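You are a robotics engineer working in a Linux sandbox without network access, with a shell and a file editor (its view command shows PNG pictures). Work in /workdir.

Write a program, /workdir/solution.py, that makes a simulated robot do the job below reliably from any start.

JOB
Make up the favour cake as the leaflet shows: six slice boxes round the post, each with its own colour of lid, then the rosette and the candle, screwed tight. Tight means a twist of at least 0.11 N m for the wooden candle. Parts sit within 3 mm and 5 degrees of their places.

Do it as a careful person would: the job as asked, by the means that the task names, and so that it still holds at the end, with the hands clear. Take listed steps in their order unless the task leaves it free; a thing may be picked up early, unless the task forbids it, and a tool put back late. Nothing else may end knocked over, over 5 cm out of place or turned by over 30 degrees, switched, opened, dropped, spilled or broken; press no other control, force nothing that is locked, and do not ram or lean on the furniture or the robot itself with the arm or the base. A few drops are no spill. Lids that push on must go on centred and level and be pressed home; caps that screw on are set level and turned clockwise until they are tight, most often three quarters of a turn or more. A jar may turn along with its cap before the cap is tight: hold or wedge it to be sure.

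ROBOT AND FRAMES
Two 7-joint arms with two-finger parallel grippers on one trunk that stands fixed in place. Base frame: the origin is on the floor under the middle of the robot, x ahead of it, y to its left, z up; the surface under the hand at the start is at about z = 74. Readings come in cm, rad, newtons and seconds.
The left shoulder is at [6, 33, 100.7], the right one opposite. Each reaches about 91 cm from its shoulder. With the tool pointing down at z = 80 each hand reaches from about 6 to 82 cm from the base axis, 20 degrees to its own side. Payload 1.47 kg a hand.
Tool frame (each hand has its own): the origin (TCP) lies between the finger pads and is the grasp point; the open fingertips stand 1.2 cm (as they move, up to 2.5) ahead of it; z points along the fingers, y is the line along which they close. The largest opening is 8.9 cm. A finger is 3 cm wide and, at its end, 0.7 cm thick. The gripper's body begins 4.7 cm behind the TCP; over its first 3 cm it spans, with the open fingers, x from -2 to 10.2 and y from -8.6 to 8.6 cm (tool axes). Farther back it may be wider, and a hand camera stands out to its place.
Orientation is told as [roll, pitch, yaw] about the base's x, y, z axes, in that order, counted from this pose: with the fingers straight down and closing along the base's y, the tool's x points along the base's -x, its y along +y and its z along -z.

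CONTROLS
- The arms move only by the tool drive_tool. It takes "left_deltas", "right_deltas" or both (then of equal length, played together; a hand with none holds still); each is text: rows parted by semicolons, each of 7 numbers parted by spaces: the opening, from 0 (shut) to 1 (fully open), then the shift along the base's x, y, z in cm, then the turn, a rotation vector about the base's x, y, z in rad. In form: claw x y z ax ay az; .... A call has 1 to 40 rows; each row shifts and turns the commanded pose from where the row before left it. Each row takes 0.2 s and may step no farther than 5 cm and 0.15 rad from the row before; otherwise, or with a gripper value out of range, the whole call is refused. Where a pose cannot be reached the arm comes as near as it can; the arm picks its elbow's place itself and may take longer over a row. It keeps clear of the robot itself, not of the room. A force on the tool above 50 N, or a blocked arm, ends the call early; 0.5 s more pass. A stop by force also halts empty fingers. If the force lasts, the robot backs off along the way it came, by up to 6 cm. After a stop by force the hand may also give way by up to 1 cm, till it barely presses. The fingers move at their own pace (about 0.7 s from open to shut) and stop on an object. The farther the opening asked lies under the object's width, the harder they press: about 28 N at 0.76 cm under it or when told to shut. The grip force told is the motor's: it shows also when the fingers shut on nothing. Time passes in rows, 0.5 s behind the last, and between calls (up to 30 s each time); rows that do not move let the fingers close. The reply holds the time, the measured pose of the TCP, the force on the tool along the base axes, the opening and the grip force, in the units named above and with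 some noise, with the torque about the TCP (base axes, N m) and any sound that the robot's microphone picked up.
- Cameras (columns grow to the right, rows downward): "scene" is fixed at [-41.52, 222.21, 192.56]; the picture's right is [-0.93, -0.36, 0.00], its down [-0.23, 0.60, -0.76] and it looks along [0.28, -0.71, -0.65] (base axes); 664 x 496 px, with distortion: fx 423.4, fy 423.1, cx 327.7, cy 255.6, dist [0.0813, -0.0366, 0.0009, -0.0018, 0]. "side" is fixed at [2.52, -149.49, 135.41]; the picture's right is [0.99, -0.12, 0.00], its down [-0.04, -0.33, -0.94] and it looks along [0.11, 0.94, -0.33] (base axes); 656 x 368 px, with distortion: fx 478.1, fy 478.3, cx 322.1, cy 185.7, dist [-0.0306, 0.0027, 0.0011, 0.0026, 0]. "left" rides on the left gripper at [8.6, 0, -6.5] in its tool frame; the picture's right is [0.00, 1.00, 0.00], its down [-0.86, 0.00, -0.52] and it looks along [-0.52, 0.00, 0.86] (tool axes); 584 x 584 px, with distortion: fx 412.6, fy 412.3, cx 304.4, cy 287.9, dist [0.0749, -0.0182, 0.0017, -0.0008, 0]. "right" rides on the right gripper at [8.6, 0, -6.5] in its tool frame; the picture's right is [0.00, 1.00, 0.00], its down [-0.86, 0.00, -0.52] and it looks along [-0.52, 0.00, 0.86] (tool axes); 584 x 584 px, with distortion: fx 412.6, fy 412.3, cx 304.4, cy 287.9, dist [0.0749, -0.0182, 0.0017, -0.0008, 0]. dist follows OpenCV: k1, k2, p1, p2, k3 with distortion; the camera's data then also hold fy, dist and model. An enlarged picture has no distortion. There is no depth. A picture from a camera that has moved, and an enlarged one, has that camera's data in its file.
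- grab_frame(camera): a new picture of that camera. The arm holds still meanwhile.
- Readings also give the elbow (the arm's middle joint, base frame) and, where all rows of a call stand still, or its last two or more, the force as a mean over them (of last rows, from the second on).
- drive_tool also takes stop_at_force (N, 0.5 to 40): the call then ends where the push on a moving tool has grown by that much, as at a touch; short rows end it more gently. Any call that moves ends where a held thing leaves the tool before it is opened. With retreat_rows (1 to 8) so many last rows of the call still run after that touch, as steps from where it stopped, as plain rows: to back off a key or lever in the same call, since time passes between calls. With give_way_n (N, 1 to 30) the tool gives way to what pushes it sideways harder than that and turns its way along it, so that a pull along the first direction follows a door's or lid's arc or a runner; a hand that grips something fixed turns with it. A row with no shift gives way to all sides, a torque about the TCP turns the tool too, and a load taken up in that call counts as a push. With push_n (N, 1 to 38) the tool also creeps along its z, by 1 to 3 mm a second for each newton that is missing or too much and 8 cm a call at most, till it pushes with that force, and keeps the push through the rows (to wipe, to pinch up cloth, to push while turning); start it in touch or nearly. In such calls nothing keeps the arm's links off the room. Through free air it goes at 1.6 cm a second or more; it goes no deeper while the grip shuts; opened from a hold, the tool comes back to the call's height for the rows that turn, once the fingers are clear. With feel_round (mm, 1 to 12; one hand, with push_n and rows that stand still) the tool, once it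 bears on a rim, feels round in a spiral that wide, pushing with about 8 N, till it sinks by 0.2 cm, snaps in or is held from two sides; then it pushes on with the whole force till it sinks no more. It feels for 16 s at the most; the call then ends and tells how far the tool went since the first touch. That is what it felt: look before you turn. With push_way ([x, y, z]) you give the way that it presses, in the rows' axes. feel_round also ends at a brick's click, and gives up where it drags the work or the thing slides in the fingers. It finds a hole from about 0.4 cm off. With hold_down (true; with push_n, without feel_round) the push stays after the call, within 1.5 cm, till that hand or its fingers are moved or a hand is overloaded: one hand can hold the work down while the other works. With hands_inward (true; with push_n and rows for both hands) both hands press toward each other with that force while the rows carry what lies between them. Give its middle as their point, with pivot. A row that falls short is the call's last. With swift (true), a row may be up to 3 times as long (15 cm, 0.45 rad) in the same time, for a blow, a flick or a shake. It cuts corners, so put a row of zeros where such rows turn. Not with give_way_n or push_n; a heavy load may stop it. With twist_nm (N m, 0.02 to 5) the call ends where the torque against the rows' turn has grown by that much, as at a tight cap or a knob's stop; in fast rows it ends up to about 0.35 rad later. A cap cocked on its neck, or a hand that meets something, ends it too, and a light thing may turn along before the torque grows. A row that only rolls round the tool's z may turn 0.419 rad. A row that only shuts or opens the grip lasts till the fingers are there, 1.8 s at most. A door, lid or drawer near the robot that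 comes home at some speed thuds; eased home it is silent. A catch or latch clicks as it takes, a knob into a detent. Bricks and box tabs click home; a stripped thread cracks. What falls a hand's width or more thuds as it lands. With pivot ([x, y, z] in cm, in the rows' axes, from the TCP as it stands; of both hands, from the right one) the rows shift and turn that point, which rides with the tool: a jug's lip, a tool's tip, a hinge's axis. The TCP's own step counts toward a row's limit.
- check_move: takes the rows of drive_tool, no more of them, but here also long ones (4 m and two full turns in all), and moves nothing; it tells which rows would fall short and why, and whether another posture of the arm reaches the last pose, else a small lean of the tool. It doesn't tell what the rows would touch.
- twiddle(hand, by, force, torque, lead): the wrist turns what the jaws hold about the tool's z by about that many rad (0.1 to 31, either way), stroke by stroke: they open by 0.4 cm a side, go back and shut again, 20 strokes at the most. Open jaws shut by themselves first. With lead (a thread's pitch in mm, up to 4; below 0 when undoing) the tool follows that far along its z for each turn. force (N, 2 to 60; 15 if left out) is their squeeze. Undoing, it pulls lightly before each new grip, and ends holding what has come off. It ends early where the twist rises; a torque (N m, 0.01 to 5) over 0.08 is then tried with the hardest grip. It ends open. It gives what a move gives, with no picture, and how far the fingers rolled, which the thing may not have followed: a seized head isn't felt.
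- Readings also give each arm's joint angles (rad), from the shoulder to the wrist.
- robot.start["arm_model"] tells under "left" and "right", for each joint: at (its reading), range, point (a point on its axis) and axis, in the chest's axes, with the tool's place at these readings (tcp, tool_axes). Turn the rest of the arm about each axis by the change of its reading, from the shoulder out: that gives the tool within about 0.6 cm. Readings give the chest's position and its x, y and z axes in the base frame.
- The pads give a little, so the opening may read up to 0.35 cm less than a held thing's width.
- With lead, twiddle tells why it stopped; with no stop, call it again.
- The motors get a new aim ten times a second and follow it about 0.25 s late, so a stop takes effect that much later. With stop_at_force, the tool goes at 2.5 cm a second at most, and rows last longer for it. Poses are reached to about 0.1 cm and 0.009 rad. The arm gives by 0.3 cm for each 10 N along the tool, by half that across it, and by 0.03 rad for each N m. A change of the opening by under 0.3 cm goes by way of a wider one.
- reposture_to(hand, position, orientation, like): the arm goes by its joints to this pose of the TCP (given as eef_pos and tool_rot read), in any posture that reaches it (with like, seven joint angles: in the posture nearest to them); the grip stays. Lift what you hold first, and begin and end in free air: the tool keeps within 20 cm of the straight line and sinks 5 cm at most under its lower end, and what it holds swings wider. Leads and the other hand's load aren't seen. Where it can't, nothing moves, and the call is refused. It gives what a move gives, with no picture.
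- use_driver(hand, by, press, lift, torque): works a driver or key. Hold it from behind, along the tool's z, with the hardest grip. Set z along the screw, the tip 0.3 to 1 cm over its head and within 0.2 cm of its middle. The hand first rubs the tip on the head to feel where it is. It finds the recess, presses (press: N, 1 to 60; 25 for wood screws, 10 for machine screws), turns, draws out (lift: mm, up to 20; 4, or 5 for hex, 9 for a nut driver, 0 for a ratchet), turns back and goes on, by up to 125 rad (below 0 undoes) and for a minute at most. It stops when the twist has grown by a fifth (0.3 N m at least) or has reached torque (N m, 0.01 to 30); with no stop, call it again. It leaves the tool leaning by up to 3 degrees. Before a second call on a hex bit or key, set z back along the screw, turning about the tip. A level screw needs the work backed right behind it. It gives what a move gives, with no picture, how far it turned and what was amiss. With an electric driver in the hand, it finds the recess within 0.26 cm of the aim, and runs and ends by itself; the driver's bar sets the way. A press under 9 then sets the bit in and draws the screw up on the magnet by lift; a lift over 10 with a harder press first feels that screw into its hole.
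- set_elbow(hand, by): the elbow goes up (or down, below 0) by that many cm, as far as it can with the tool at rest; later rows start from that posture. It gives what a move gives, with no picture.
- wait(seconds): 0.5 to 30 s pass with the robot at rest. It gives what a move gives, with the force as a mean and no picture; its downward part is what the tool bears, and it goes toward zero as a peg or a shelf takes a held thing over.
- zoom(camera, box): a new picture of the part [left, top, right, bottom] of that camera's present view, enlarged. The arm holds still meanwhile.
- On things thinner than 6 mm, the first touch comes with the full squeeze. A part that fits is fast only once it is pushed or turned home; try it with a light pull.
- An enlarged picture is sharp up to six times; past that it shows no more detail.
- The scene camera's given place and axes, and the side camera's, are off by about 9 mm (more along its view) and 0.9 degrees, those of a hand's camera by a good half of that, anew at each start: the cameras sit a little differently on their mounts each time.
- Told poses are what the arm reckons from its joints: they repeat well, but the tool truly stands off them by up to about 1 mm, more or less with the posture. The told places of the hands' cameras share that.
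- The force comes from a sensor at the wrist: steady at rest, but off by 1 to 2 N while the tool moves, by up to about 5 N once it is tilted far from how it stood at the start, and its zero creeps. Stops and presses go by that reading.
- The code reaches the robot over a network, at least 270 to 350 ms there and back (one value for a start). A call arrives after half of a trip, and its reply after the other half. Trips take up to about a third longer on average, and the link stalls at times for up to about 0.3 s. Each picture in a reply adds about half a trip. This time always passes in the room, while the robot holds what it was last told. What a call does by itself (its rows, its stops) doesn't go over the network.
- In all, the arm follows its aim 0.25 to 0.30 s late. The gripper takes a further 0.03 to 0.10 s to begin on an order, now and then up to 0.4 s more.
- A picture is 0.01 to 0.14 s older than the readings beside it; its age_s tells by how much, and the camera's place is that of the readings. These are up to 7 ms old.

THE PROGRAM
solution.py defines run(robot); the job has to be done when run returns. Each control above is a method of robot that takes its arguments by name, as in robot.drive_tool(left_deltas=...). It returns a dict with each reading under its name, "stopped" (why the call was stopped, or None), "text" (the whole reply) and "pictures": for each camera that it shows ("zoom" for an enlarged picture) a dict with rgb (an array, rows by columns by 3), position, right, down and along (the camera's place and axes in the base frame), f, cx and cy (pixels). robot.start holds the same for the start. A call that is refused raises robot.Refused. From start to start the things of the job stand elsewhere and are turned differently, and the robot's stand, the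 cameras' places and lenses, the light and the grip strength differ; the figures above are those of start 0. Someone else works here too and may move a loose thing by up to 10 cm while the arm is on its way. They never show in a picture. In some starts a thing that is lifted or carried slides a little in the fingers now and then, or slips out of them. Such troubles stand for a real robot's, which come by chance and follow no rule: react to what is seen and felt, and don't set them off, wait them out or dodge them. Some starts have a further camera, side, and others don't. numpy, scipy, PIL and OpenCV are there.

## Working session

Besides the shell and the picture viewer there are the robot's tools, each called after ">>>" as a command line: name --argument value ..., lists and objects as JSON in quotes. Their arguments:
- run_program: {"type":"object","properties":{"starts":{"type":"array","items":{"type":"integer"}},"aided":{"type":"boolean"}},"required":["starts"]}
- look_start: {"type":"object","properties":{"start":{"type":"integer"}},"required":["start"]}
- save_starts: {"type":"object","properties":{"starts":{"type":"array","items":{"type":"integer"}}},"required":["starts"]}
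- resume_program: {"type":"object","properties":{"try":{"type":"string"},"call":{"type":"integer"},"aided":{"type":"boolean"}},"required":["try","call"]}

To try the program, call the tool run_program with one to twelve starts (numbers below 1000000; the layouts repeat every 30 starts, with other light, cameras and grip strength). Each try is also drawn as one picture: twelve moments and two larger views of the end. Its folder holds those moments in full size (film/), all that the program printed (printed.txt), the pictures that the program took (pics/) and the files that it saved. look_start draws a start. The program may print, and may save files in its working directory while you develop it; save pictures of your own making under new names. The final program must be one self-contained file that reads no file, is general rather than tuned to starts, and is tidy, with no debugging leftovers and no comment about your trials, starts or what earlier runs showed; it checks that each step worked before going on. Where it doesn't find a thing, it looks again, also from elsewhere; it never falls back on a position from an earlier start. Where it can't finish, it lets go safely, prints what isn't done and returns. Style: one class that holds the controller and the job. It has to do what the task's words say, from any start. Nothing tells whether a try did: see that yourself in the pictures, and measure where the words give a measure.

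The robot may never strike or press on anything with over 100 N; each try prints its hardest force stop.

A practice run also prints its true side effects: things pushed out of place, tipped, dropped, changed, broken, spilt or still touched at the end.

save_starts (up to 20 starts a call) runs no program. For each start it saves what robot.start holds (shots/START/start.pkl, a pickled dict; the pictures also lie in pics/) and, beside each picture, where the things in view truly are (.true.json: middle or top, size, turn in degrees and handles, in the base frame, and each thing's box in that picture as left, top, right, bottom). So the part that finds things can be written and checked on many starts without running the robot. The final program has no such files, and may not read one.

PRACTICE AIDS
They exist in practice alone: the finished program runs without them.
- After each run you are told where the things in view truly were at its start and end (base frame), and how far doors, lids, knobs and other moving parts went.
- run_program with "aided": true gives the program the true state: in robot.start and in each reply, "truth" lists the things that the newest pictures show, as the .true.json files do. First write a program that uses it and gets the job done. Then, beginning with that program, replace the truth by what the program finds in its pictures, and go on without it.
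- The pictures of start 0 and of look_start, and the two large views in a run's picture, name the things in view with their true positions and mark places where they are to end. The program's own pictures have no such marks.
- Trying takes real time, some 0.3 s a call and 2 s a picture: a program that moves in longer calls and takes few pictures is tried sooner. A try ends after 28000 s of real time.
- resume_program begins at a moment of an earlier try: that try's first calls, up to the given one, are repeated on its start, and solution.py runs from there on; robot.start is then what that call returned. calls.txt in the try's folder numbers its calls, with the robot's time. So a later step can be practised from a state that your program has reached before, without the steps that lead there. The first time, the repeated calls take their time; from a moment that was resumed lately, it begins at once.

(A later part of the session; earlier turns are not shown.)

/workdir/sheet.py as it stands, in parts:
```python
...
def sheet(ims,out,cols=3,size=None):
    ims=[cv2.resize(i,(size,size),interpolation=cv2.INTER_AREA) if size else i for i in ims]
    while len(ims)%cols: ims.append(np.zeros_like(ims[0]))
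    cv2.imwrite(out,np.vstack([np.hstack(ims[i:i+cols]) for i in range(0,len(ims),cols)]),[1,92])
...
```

```bash
cd /workdir; cat solution.py | tail -60; cat sheet.py; cat geomfit.py | head -120; ls runs/006_start0 runs/006_start0/pics | head -40
```

```text
        T=part.pose@G.pose; cur=s.tool(h)
        s.move(h,raised(cur,max(0,87-cur[2,3])),raised(T,87-T[2,3])); s.truth(h,'pre_'+part.kind); s.show(part)
        T=part.pose@G.pose
        s.move(h,T,step=2); s.grip(h,0)
        s.move(h,raised(T,9.5),step=2); s.truth(h,'held_'+part.kind); s.show(part)
    def transfer(s,part,goalf,maxlean=.2):
        best=s.plan(part,goalf(),maxlean)
        if best is None:
            opts=[]
            for x in range(34,66,5):
                for y in range(-40,41,5):
                    P=np.array([[x,y,TABLE]]); c=s.clearance(P,part)
                    if c>8: opts.append((np.hypot(x-part.pose[0,3],y-part.pose[1,3]),x,y))
            for _,x,y in sorted(opts):
                spot=frame([x,y,TABLE],heading(part.pose)); b=s.plan(part,spot,1)
                if b: break
            _,h,G,m=b; print('STAGE',part.colour,part.kind,h,G.lean,m,x,y); s.pick(h,part,G)
            T=spot@G.pose; s.move(h,raised(T,9.5),raised(T,1),step=3); s.move(h,raised(T,-.3),step=.3,stop_at_force=3); s.grip(h,GRIP[part.kind][1]); s.move(h,raised(T,9),step=2); s.truth(h,'staged'); s.show(part)
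            best=s.plan(part,goalf(),maxlean)
        _,h,G,m=best; print('PLAN',part.colour,part.kind,h,G.lean,m)
        s.pick(h,part,G); T=goalf()@G.pose
        s.move(h,raised(T,max(TABLE+9.5-goalf()[2,3],2.5)),step=3); s.truth(h,'over_'+part.kind); s.show(part,s.parts[0])
        return h,G
    def roll(s,h,ang,per,**kw):
        n=int(np.ceil(abs(ang)/per)); rows=[np.r_[0,0,0,0,0,ang/n]]*n
        s.state=s.robot.drive_tool(**{h+'_deltas':s.text(h,rows+[np.zeros(6)]*kw.pop('hold',0))},**kw); s.rep(h,'roll %.2f yaw %.3f'%(ang,s.state[h+'_tool_rot'][2]))
        return s.state['stopped']
    def run(s):
        s.active=None; s.truth(); board=s.parts[0]; variant=board.pose[0,3]>45
        for h in HANDS: s.park(h)
        p=s.parts[13]; goal=lambda:board.pose@frame([0,0,5.7],heading(p.pose)-heading(board.pose))
        for i in range(3):
            h,G=s.transfer(p,goal,.2)
            if s.state[h+'_grip_width']>1: break
        T=goal()@G.pose; s.move(h,raised(T,2.9),step=1); s.move(h,raised(T,-.3),step=.4,stop_at_force=3); s.grip(h,4.2); s.move(h,raised(T,6),step=2)
        p=s.parts[14]; goal=lambda:board.pose@frame([0,0,7.1],heading(p.pose)-heading(board.pose))
        for i in range(3):
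            h,G=s.transfer(p,goal,.01)
            if s.state[h+'_grip_width']>1: break
        T=goal()@G.pose; s.move(h,raised(T,1.5),step=1); s.move(h,raised(T,-.3),step=.2,stop_at_force=3); s.truth(); s.show(p,board)
        az=s.azimuth(h,T); top=az+(2*np.pi-.8 if h=='left' else -.3); z=s.tool(h)[2,3]
        for i in range(10):
            s.grip(h,3.0); c=s.coords(h,s.tool(h),s.state[h+'_joint angles'][6]); s.roll(h,top-c[5],.41)
            s.move(h,frame([*board.pose[:2,3],z-.1*i],rot=turn([0,0,top])@TOOL_DOWN)); s.grip(h,0)
            st=s.roll(h,-5.0,.41 if i<6 else .2,twist_nm=.06); s.truth(); s.show(p,board)
            if st: break
        s.grip(h,3.0); c=s.coords(h,s.tool(h),s.state[h+'_joint angles'][6]); s.roll(h,top-c[5],.41)
        s.move(h,frame([*board.pose[:2,3],s.tool(h)[2,3]],rot=turn([0,0,top])@TOOL_DOWN)); s.grip(h,0)
        for i in range(5):
            s.roll(h,-.06,.06,hold=2)
        s.truth(); s.show(p,board)
        for i in range(24):
            s.roll(h,-.06,.06,hold=2,push_n=15 if variant else 25)
            if i%4==3: s.truth(); s.show(p,board)
        print(s.state['text'])
        s.grip(h,4.2); s.move(h,raised(s.tool(h),8),step=2); s.truth(h,'done')
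def run(robot):
    j=Job(robot)
    try: j.run()
    finally: pickle.dump(j.shots,open('shots.pkl','wb'))
import sys,pickle,cv2,numpy as np
def sheet(ims,out,cols=3,size=None):
    ims=[cv2.resize(i,(size,size),interpolation=cv2.INTER_AREA) if size else i for i in ims]
    while len(ims)%cols: ims.append(np.zeros_like(ims[0]))
    cv2.imwrite(out,np.vstack([np.hstack(ims[i:i+cols]) for i in range(0,len(ims),cols)]),[1,92])
if __name__=='__main__':
    S=pickle.load(open(sys.argv[1],'rb')); names=sys.argv[3:]
    ims=[]
    for s in S:
        if not names or s['name'] in names:
            im=cv2.resize(s['pic']['rgb'][:,:,::-1].copy(),(584,584)); im=cv2.rotate(im,cv2.ROTATE_180); cv2.putText(im,s['name'],(5,20),0,0.6,(0,255,255),1); ims.append(im)
    sheet(ims,sys.argv[2])
import pickle,numpy as np
from scipy.spatial.transform import Rotation as Rot
from scipy.optimize import least_squares
S={s['name']:s for s in pickle.load(open('runs/004_start0/shots.pkl','rb'))}
off={'box_top':(0,0),'box_a':(584,0),'box_side':(1168,0),'candle_side':(0,584),'lid_a':(584,584),'lid_top':(1168,584),'lid_side':(0,1168),'ros_a':(584,1168),'ros_side':(1168,1168),
'board_top':(0,0),'board_a':(584,0),'board_b':(1168,0),'board_side':(0,584),'post_side':(584,584),'rim_side':(1168,584)}
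P=dict(fs=0,dx=0,dy=0,dz=0,rx=0,ry=0,rz=0,bx=45.7,by=-13.1,byaw=-35,bo=8.95,bh=1.8,studz=8.1,pa=1.2,pz=5.3,pa2=0.9,pz2=5.6,floor=0.8,ri=8.2,
 xx=41.5,xy=-35.9,xyaw=-19,L=6.8,W=9.1,sh=3.4,i1=.25,z1=4.2,i2=.45,z2=4.4,i3=.45,fz=0.2,
 lx=42.9,ly=8.5,lyaw=-86,lh=1.5,kx=1.0,kz=3.2,rox=73.1,roy=1.8,roz=1.4,cx=57.1,cy=-36.2,cz=6.6,tz=74.0)
def hexa(p,a,z):
    t=np.radians(p['byaw']+30+60*np.arange(6)); r=a/np.cos(np.pi/6); return np.c_[p['bx']+r*np.cos(t),p['by']+r*np.sin(t),np.full(6,p['tz']+z)]
def tri(p,k,ins,z):
    L,W=p['L'],p['W']; t=np.tan(np.pi/6); x1=L/2-ins; x0=-L/2+ins; w=lambda x:W/2-(L/2-x)*t-ins/np.cos(np.pi/6)
    q=np.array([[x1,w(x1)],[x0,w(x0)],[x0,-w(x0)],[x1,-w(x1)]]); a=np.radians(p[k+'yaw']); R=np.array([[np.cos(a),-np.sin(a)],[np.sin(a),np.cos(a)]])
    return np.c_[q@R.T+[p[k+'x'],p[k+'y']],np.full(4,p['tz']+z)]
F=dict(btop=lambda p:hexa(p,p['bo'],p['bh']),bbot=lambda p:hexa(p,p['bo'],0),stud=lambda p:np.array([[p['bx'],p['by'],p['tz']+p['studz']]]),
 post=lambda p:hexa(p,p['pa'],p['pz']),post2=lambda p:hexa(p,p['pa2'],p['pz2']),postb=lambda p:hexa(p,p['pa'],p['floor']),
 xbot=lambda p:tri(p,'x',0,0),xsh=lambda p:tri(p,'x',0,p['sh']),xl1=lambda p:tri(p,'x',p['i1'],p['z1']),xl2=lambda p:tri(p,'x',p['i3'],p['z2']),xfl=lambda p:tri(p,'x',p['i3'],p['fz']),
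 ltop=lambda p:tri(p,'l',0,p['lh']),lbot=lambda p:tri(p,'l',0,0),knob=lambda p:np.array([[p['lx']+p['kx']*np.cos(np.radians(p['lyaw'])),p['ly']+p['kx']*np.sin(np.radians(p['lyaw'])),p['tz']+p['kz']]]),
 ros=lambda p:np.array([[p['rox'],p['roy'],p['tz']+p['roz']]]),ctip=lambda p:np.array([[p['cx'],p['cy'],p['tz']+p['cz']]]))
O=[('board_top','btop',[(93,86),(355,52),(509,253),(420,487),(172,533)]),('board_top','stud',[(265,298)]),
('board_a','btop',[(888,102),(1077,227),(1065,461),(799,566),(591,382),(668,161)]),('board_a','stud',[(851,215)]),
('board_b','btop',[(1364,117),(1582,149),(1689,336),(1532,544),(1234,494),(1185,258)]),('board_b','stud',[(1426,199)]),
('board_side','btop',[(92,1070),(465,1034),(519,868),(358,795),(163,807),(2,908)]),('board_side','bbot',[(103,1112),(460,1076)]),('board_side','stud',[(258,733)]),
('post_side','stud',[(804,648)]),('post_side','post',[(773,848),(868,841),(726,818),(905,808)]),('post_side','post2',[(779,820),(857,815)]),
('rim_side','post',[(1283,904),(1465,892),(1193,846),(1541,826)]),('rim_side','post2',[(1294,851),(1446,841),(1432,746),(1511,786)]),
('box_top','xsh',[(93,67),(510,205),(223,461),(169,444)]),('box_top','xl1',[(107,81),(490,207)]),('box_top','xl2',[(123,97),(465,211),(214,436),(191,429)]),
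('box_a','xsh',[(926,391),(969,357)]),('box_a','xbot',[(920,466),(958,430)]),('box_a','xl2',[(603,248),(924,336),(941,323),(873,79)]),('box_a','xfl',[(868,193)]),
('box_side','xsh',[(1219,201),(1405,343),(1468,338),(1594,175)]),('box_side','xbot',[(1414,485),(1472,480),(1238,320),(1590,290)]),('box_side','xl1',[(1411,295),(1455,293)]),
('lid_a','ltop',[(1050,771),(682,823),(658,865),(909,1131)]),('lid_a','lbot',[(667,904),(910,1166)]),('lid_a','knob',[(871,853)]),
('lid_top','ltop',[(1276,780),(1662,782),(1247,829),(1447,1168)]),('lid_top','knob',[(1457,910)]),
('lid_side','ltop',[(100,1463),(135,1442),(497,1428),(245,1637)]),('lid_side','lbot',[(108,1522),(254,1712),(497,1489)]),('lid_side','knob',[(282,1412)]),
('ros_a','ros',[(788,1438)]),('ros_side','ros',[(1379,1429)]),('candle_side','ctip',[(224,707)])]
def cam(p,n):
    c=S[n]['pic']; R=np.array([c['right'],c['down'],c['along']]).T
    return c['position']+R@[p['dx'],p['dy'],p['dz']],R@Rot.from_rotvec([p['rx'],p['ry'],p['rz']]).as_matrix(),c
def proj(p,n,X):
    t,R,c=cam(p,n); q=(X-t)@R; uv=q[:,:2]/q[:,2:]*c['f']*(1+p['fs'])+[c['cx'],c['cy']]
    return 583-uv+off[n]
def back(p,n,uv,z):
    t,R,c=cam(p,n); u=583-(np.array(uv)-off[n]); d=R@np.r_[(u-[c['cx'],c['cy']])/c['f']/(1+p['fs']),1]; return t+d*(z-t[2])/d[2]
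K=list(P); x0=np.array([P[k] for k in K],float)
def res(x):
    p=dict(zip(K,x)); r=[]
    for n,f,pts in O:
        uv=proj(p,n,F[f](p))
        for q in pts: d=uv-q; r+=list(d[np.argmin((d**2).sum(1))])
    r+=list((x-x0)*0.3)+[(p['tz']-74)*1000,(p['bo']-8.95)*1000,p['fs']*3000,(p['cx']-57.1)*30,(p['cy']+36.2)*30]
    return np.array(r)
for it in range(2):
    s=least_squares(res,x0 if it==0 else s.x,loss='soft_l1')
p=dict(zip(K,s.x))
if __name__=='__main__':
    print({k:round(float(v),3) for k,v in p.items()}); print('rms',np.sqrt(np.mean(s.fun**2)))
    i=0
    for n,f,pts in O:
        print(n,f,s.fun[i:i+2*len(pts)].round(1)); i+=2*len(pts)
    def px(n,X): t,R,c=cam(p,n); return ((np.array(X)-t)@R)[2]/c['f']/(1+p['fs'])
    print('knob dia',88*px('lid_top',F['knob'](p)[0]-[0,0,.5]),'top dia',63*px('lid_top',F['knob'](p)[0]))
    r=F['ros'](p)[0]; print('hub',181*px('ros_side',r),'hole',69*px('ros_side',r),'disc',398*px('ros_a',r-[0,0,1.1]))
    print('stud',96*px('rim_side',[p['bx'],p['by'],80]),'pitch px .1:',px('rim_side',[p['bx'],p['by'],80]))
    for z in(0,.2,.3,.4): print('ros',z,proj(p,'ros_side',np.array([[p['rox']-1.2,p['roy'],74+z],[p['rox']-2.65,p['roy'],74+z]])).round())
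    for z in(0,4.2,4.4,4.6,5.2,5.4): print('candle',z,proj(p,'candle_side',np.array([[p['cx'],p['cy'],74+z],[p['cx']-.77,p['cy']+.64,74+z]])).round(),px('candle_side',[p['cx'],p['cy'],74+z]))
    for z in(.5,.6,.7,.8,.9): print('floor',z,proj(p,'post_side',hexa(p,p['pa'],z)).round().tolist())
    for z in (.6,.8,1.2,1.5): print('rim',z,[np.round(np.hypot(*(back(p,'board_top',uv,74+z)[:2]-[p['bx'],p['by']]))*.866,2) for uv in[(109,105),(348,73),(488,256),(409,471),(180,512),(22,330)]])
runs/006_start0:
calls.txt
film
film.png
pics
printed.txt
shots.pkl
solution.py

runs/006_start0/pics:
000_left.json
000_left.png
000_right.json
000_right.png
000_scene.json
000_scene.png
000_side.json
000_side.png
001_scene.json
001_scene.png
007_left.json
007_left.png
010_left.json
010_left.png
012_left.json
012_left.png
015_left.json
015_left.png
019_right.json
019_right.png
021_right.json
021_right.png
024_right.json
024_right.png
026_right.json
026_right.png
030_right.json
030_right.png
035_right.json
035_right.png
```

```bash
cd /workdir; python -c "
import pickle,numpy as np
S=pickle.load(open('runs/006_start0/shots.pkl','rb'))
for i,s in enumerate(S): print(i,s['name'],s['hand'],end=' | ')
print()
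p=S[0]['pic']; print({k:(v if k!='rgb' else v.shape) for k,v in p.items()}); print(S[0]['truth'][:3]); print(S[0]['tool'])
"; cat shots/0/pics/000_scene.true.json | head -c 1500
```

```text
0 survey left | 1 survey left | 2 survey left | 3 survey left | 4 survey right | 5 survey right | 6 survey right | 7 survey right | 8 pre_box right | 9 held_box right | 10 over_box right | 11 low_box right | 12 placed_box right | 13 pre_box right | 14 held_box right | 15 over_box right | 16 low_box right | 17 placed_box right | 18 pre_box left | 19 held_box left | 20 over_box left | 21 low_box left | 22 placed_box left | 23 pre_box right | 24 held_box right | 25 over_box right | 26 low_box right | 27 placed_box right | 28 pre_box right | 29 held_box right | 30 over_box right | 31 low_box right | 32 placed_box right | 33 pre_box left | 34 held_box left | 35 over_box left | 36 low_box left | 37 placed_box left | 38 pre_lid left | 39 held_lid left | 40 over_lid left | 41 low_lid left | 42 placed_lid left | 43 pre_lid left | 44 held_lid left | 45 over_lid left | 46 low_lid left | 47 placed_lid left | 48 pre_lid left | 49 held_lid left | 50 over_lid left | 51 low_lid left | 52 placed_lid left | 53 pre_lid right | 54 held_lid right | 55 over_lid right | 56 low_lid right | 57 placed_lid right | 58 pre_lid right | 59 held_lid right | 60 over_lid right | 61 low_lid right | 62 placed_lid right | 63 pre_lid left | 64 held_lid left | 65 over_lid left | 66 low_lid left | 67 placed_lid left | 68 pre_rosette left | 69 held_rosette left | 70 staged left | 71 pre_rosette left | 72 held_rosette left | 73 over_rosette left | 74 low_rosette left | 75 placed_rosette left | 76 pre_candle right | 77 held_candle right | 78 over_candle right | 79 low_candle right | 80 on_candle right | 81 tw right | 82 tw right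 | 83 tw right | 84 tw right | 85 done right | 
{'position': array([ 41.98,  42.08, 112.  ]), 'right': array([-1.9e-03, -1.0e+00,  5.0e-04]), 'down': array([-1.0e+00,  1.9e-03,  6.0e-04]), 'along': array([-6.e-04, -5.e-04, -1.e+00]), 'f': 412.6, 'cx': 304.4, 'cy': 287.9, 'fy': 412.3, 'dist': array([ 0.0749, -0.0182,  0.0017, -0.0008,  0.    ]), 'model': 'radial', 'age_s': 0.024, 'rgb': (584, 584, 3)}
[{'name': 'cake board', 'centre': [45.7, -13.1, 78.0], 'size': [17.9, 20.7, 8.1], 'yaw': -35.0, 'tilt': 0, 'foot_top_z': [74.0, 82.1]}, {'name': 'pink slice box', 'centre': [64.9, -38.5, 76.2], 'size': [6.8, 9.1, 4.4], 'yaw': -86.0, 'tilt': 0, 'foot_top_z': [74.0, 78.4]}, {'name': 'pink slice lid', 'centre': [62.1, 9.8, 75.6], 'size': [6.8, 9.1, 3.2], 'yaw': -160.0, 'tilt': 0, 'foot_top_z': [74.0, 77.2]}]
[[ 8.56161330e-01 -1.59265292e-03  5.16706145e-01  3.80300000e+01]
 [-1.36356957e-03 -9.99998732e-01 -8.22934592e-04  4.19700000e+01]
 [ 5.16706800e-01 -5.42101086e-20 -8.56162416e-01  1.02020000e+02]
 [ 0.00000000e+00  0.00000000e+00  0.00000000e+00  1.00000000e+00]]
{"time_s": 0.0, "things": [{"name": "cake board", "centre": [45.7, -13.1, 78.0], "size": [17.9, 20.7, 8.1], "yaw": -35.0, "tilt": 0, "foot_top_z": [74.0, 82.1], "box": [314, 137, 344, 157]}, {"name": "pink slice box", "centre": [64.9, -38.5, 76.2], "size": [6.8, 9.1, 4.4], "yaw": -86.0, "tilt": 0, "foot_top_z": [74.0, 78.4], "box": [311, 121, 324, 131]}, {"name": "pink slice lid", "centre": [62.1, 9.8, 75.6], "size": [6.8, 9.1, 3.2], "yaw": -160.0, "tilt": 0, "foot_top_z": [74.0, 77.2], "box": [284, 155, 296, 164]}, {"name": "cream slice box", "centre": [54.2, -47.9, 76.2], "size": [6.8, 9.1, 4.4], "yaw": 0.0, "tilt": 0, "foot_top_z": [74.0, 78.4], "box": [328, 117, 340, 128]}, {"name": "cream slice lid", "centre":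 [54.7, 27.1, 75.6], "size": [6.8, 9.1, 3.2], "yaw": 141.0, "tilt": 0, "foot_top_z": [74.0, 77.2], "box": [285, 171, 299, 180]}, {"name": "brown slice box", "centre": [67.2, 23.7, 76.2], "size": [6.8, 9.1, 4.4], "yaw": -167.0, "tilt": 0, "foot_top_z": [74.0, 78.4], "box": [265, 160, 280, 174]}, {"name": "brown slice lid", "centre": [72.4, 37.7, 75.6], "size": [6.8, 9.1, 3.2], "yaw": 122.0, "tilt": 0, "foot_top_z": [74.0, 77.2], "box": [244, 174, 261, 183]}, {"name": "pink slice box", "centre": [41.5, -35.9, 76.2], "size": [6.8, 9.1, 4.4], "yaw": -19.0, "tilt": 0, "foot_top_z": [74.0, 78.4], "box": [338, 127, 351, 138]}, {"name": "pink slice lid", "centre": [78.7, -36.0, 75.6], "size": [6.8, 9.1, 3.2], "yaw": -161.0, "tilt": 0, "foot_top_z": [74.0, 77.2], "box": [290
```

```bash
cd /workdir; python -c "
import pickle,numpy as np,cv2
from sheet import sheet
S=pickle.load(open('runs/006_start0/shots.pkl','rb'))
sheet([S[i]['pic']['rgb'][:,:,::-1].copy() for i in range(8)],'view/a.jpg',4,480)
sheet([S[i]['pic']['rgb'][:,:,::-1].copy() for i in (8,9,10,11,12,35,36,37,38,39,40,41)],'view/b.jpg',4,480)
"
```

```text
(no output)
```

View /workdir/view/a.jpg

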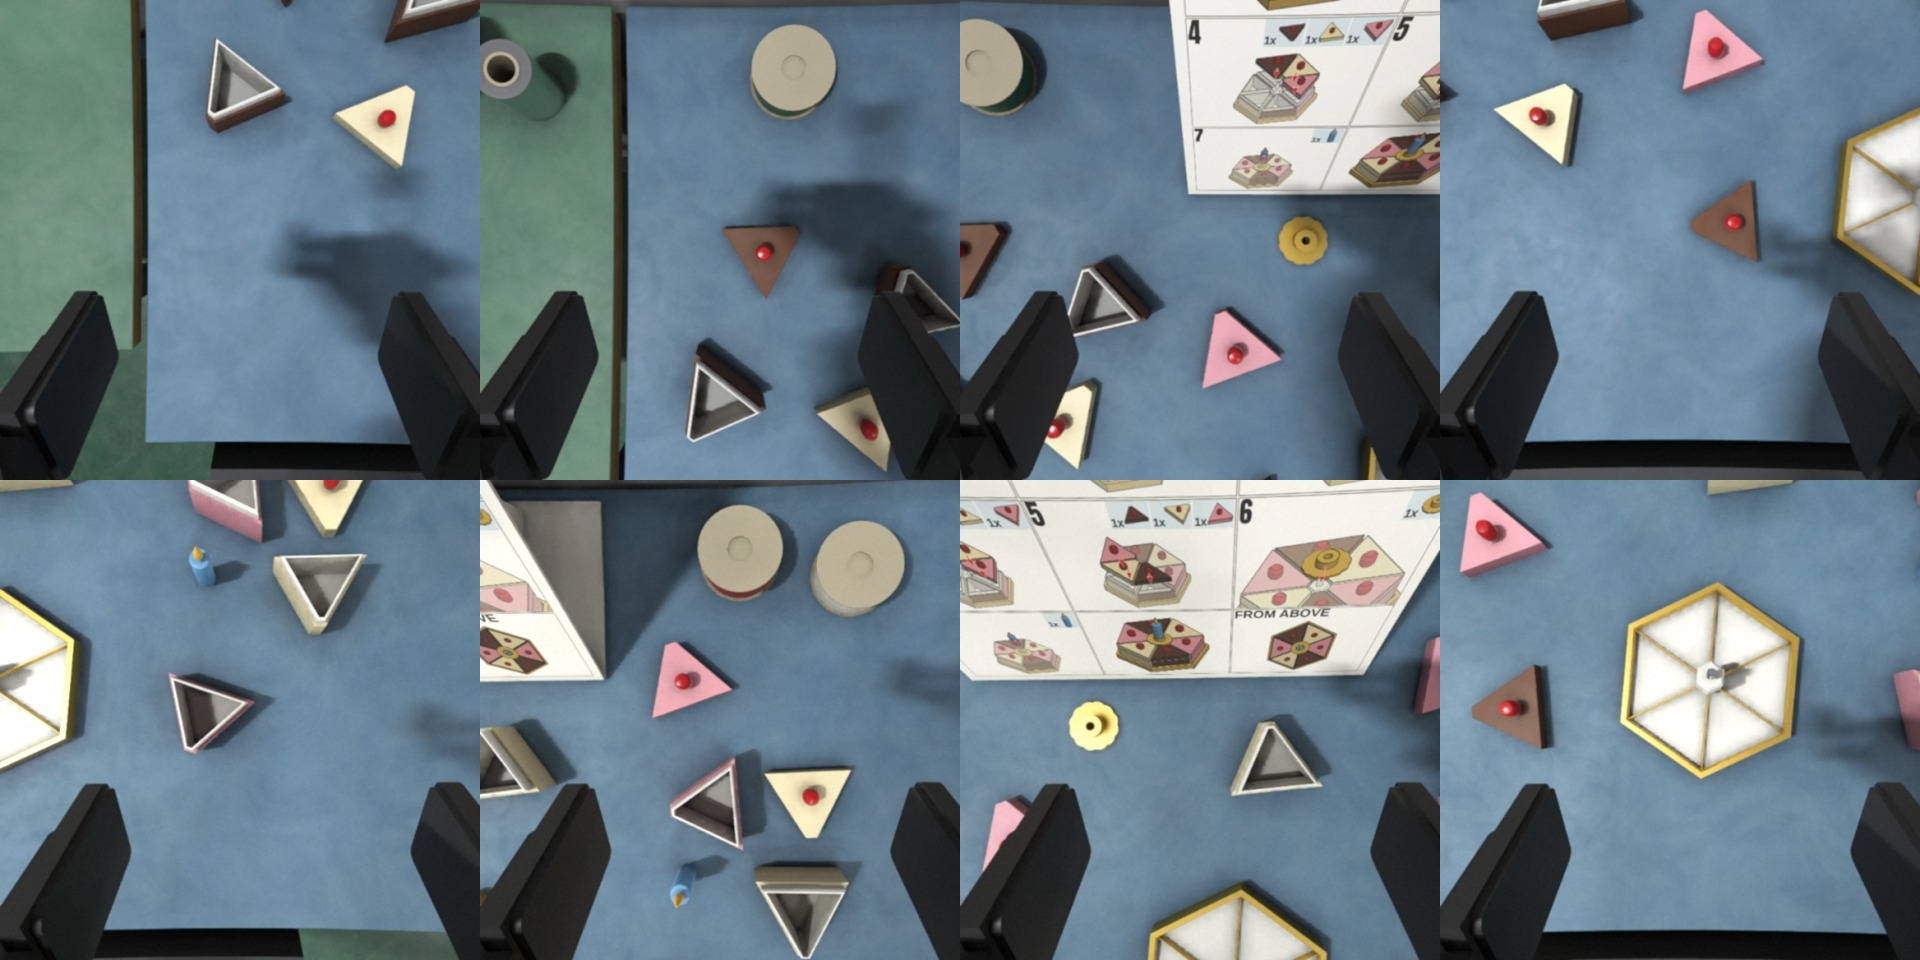

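View /workdir/view/b.jpg

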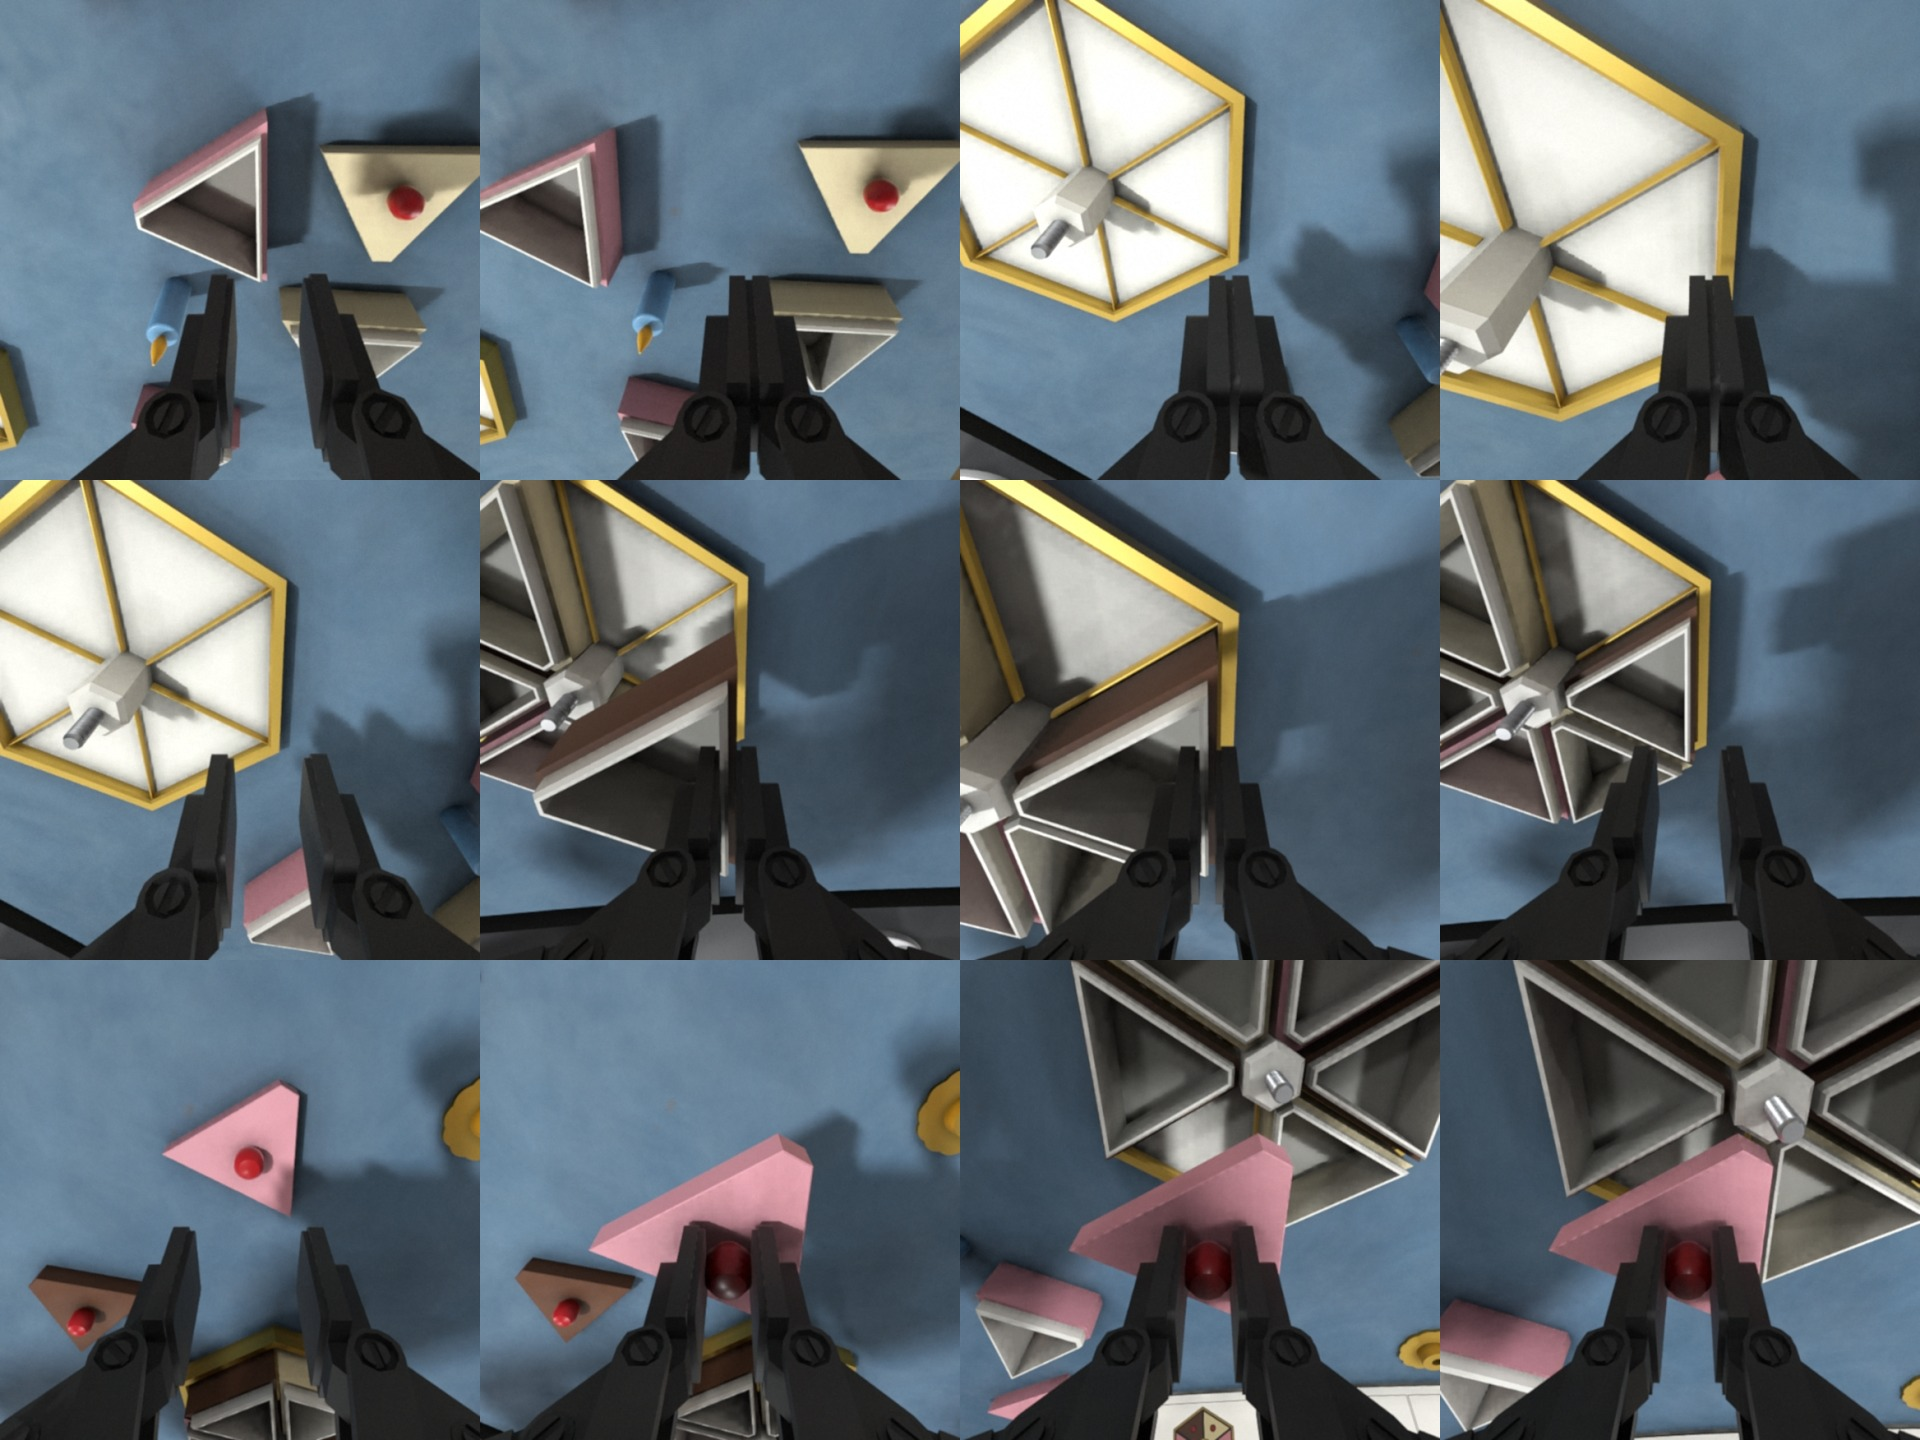

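```bash
cd /workdir; python -c "
import pickle,numpy as np,cv2
ims=[]
for s in range(20,30):
    st=pickle.load(open(f'shots/{s}/start.pkl','rb')); p=st['pictures']['scene']
    R=np.array([p['right'],p['down'],p['along']]); q=R@(np.array([62,0,78])-p['position']); u=q[0]/q[2]*p['f']+p['cx']; v=q[1]/q[2]*p['f']+p['cy']
    w=95*p['f']/q[2]
    M=np.array([[320/w,0,320-u*320/w],[0,320/w,220-v*320/w]])
    im=cv2.warpAffine(p['rgb'][:,:,::-1].copy(),M,(640,440),flags=cv2.INTER_CUBIC); cv2.putText(im,str(s),(5,20),0,.7,(0,255,255),2); ims.append(im)
from sheet import sheet
sheet(ims,'view/a.jpg',3)
"
```

```text
(no output)
```

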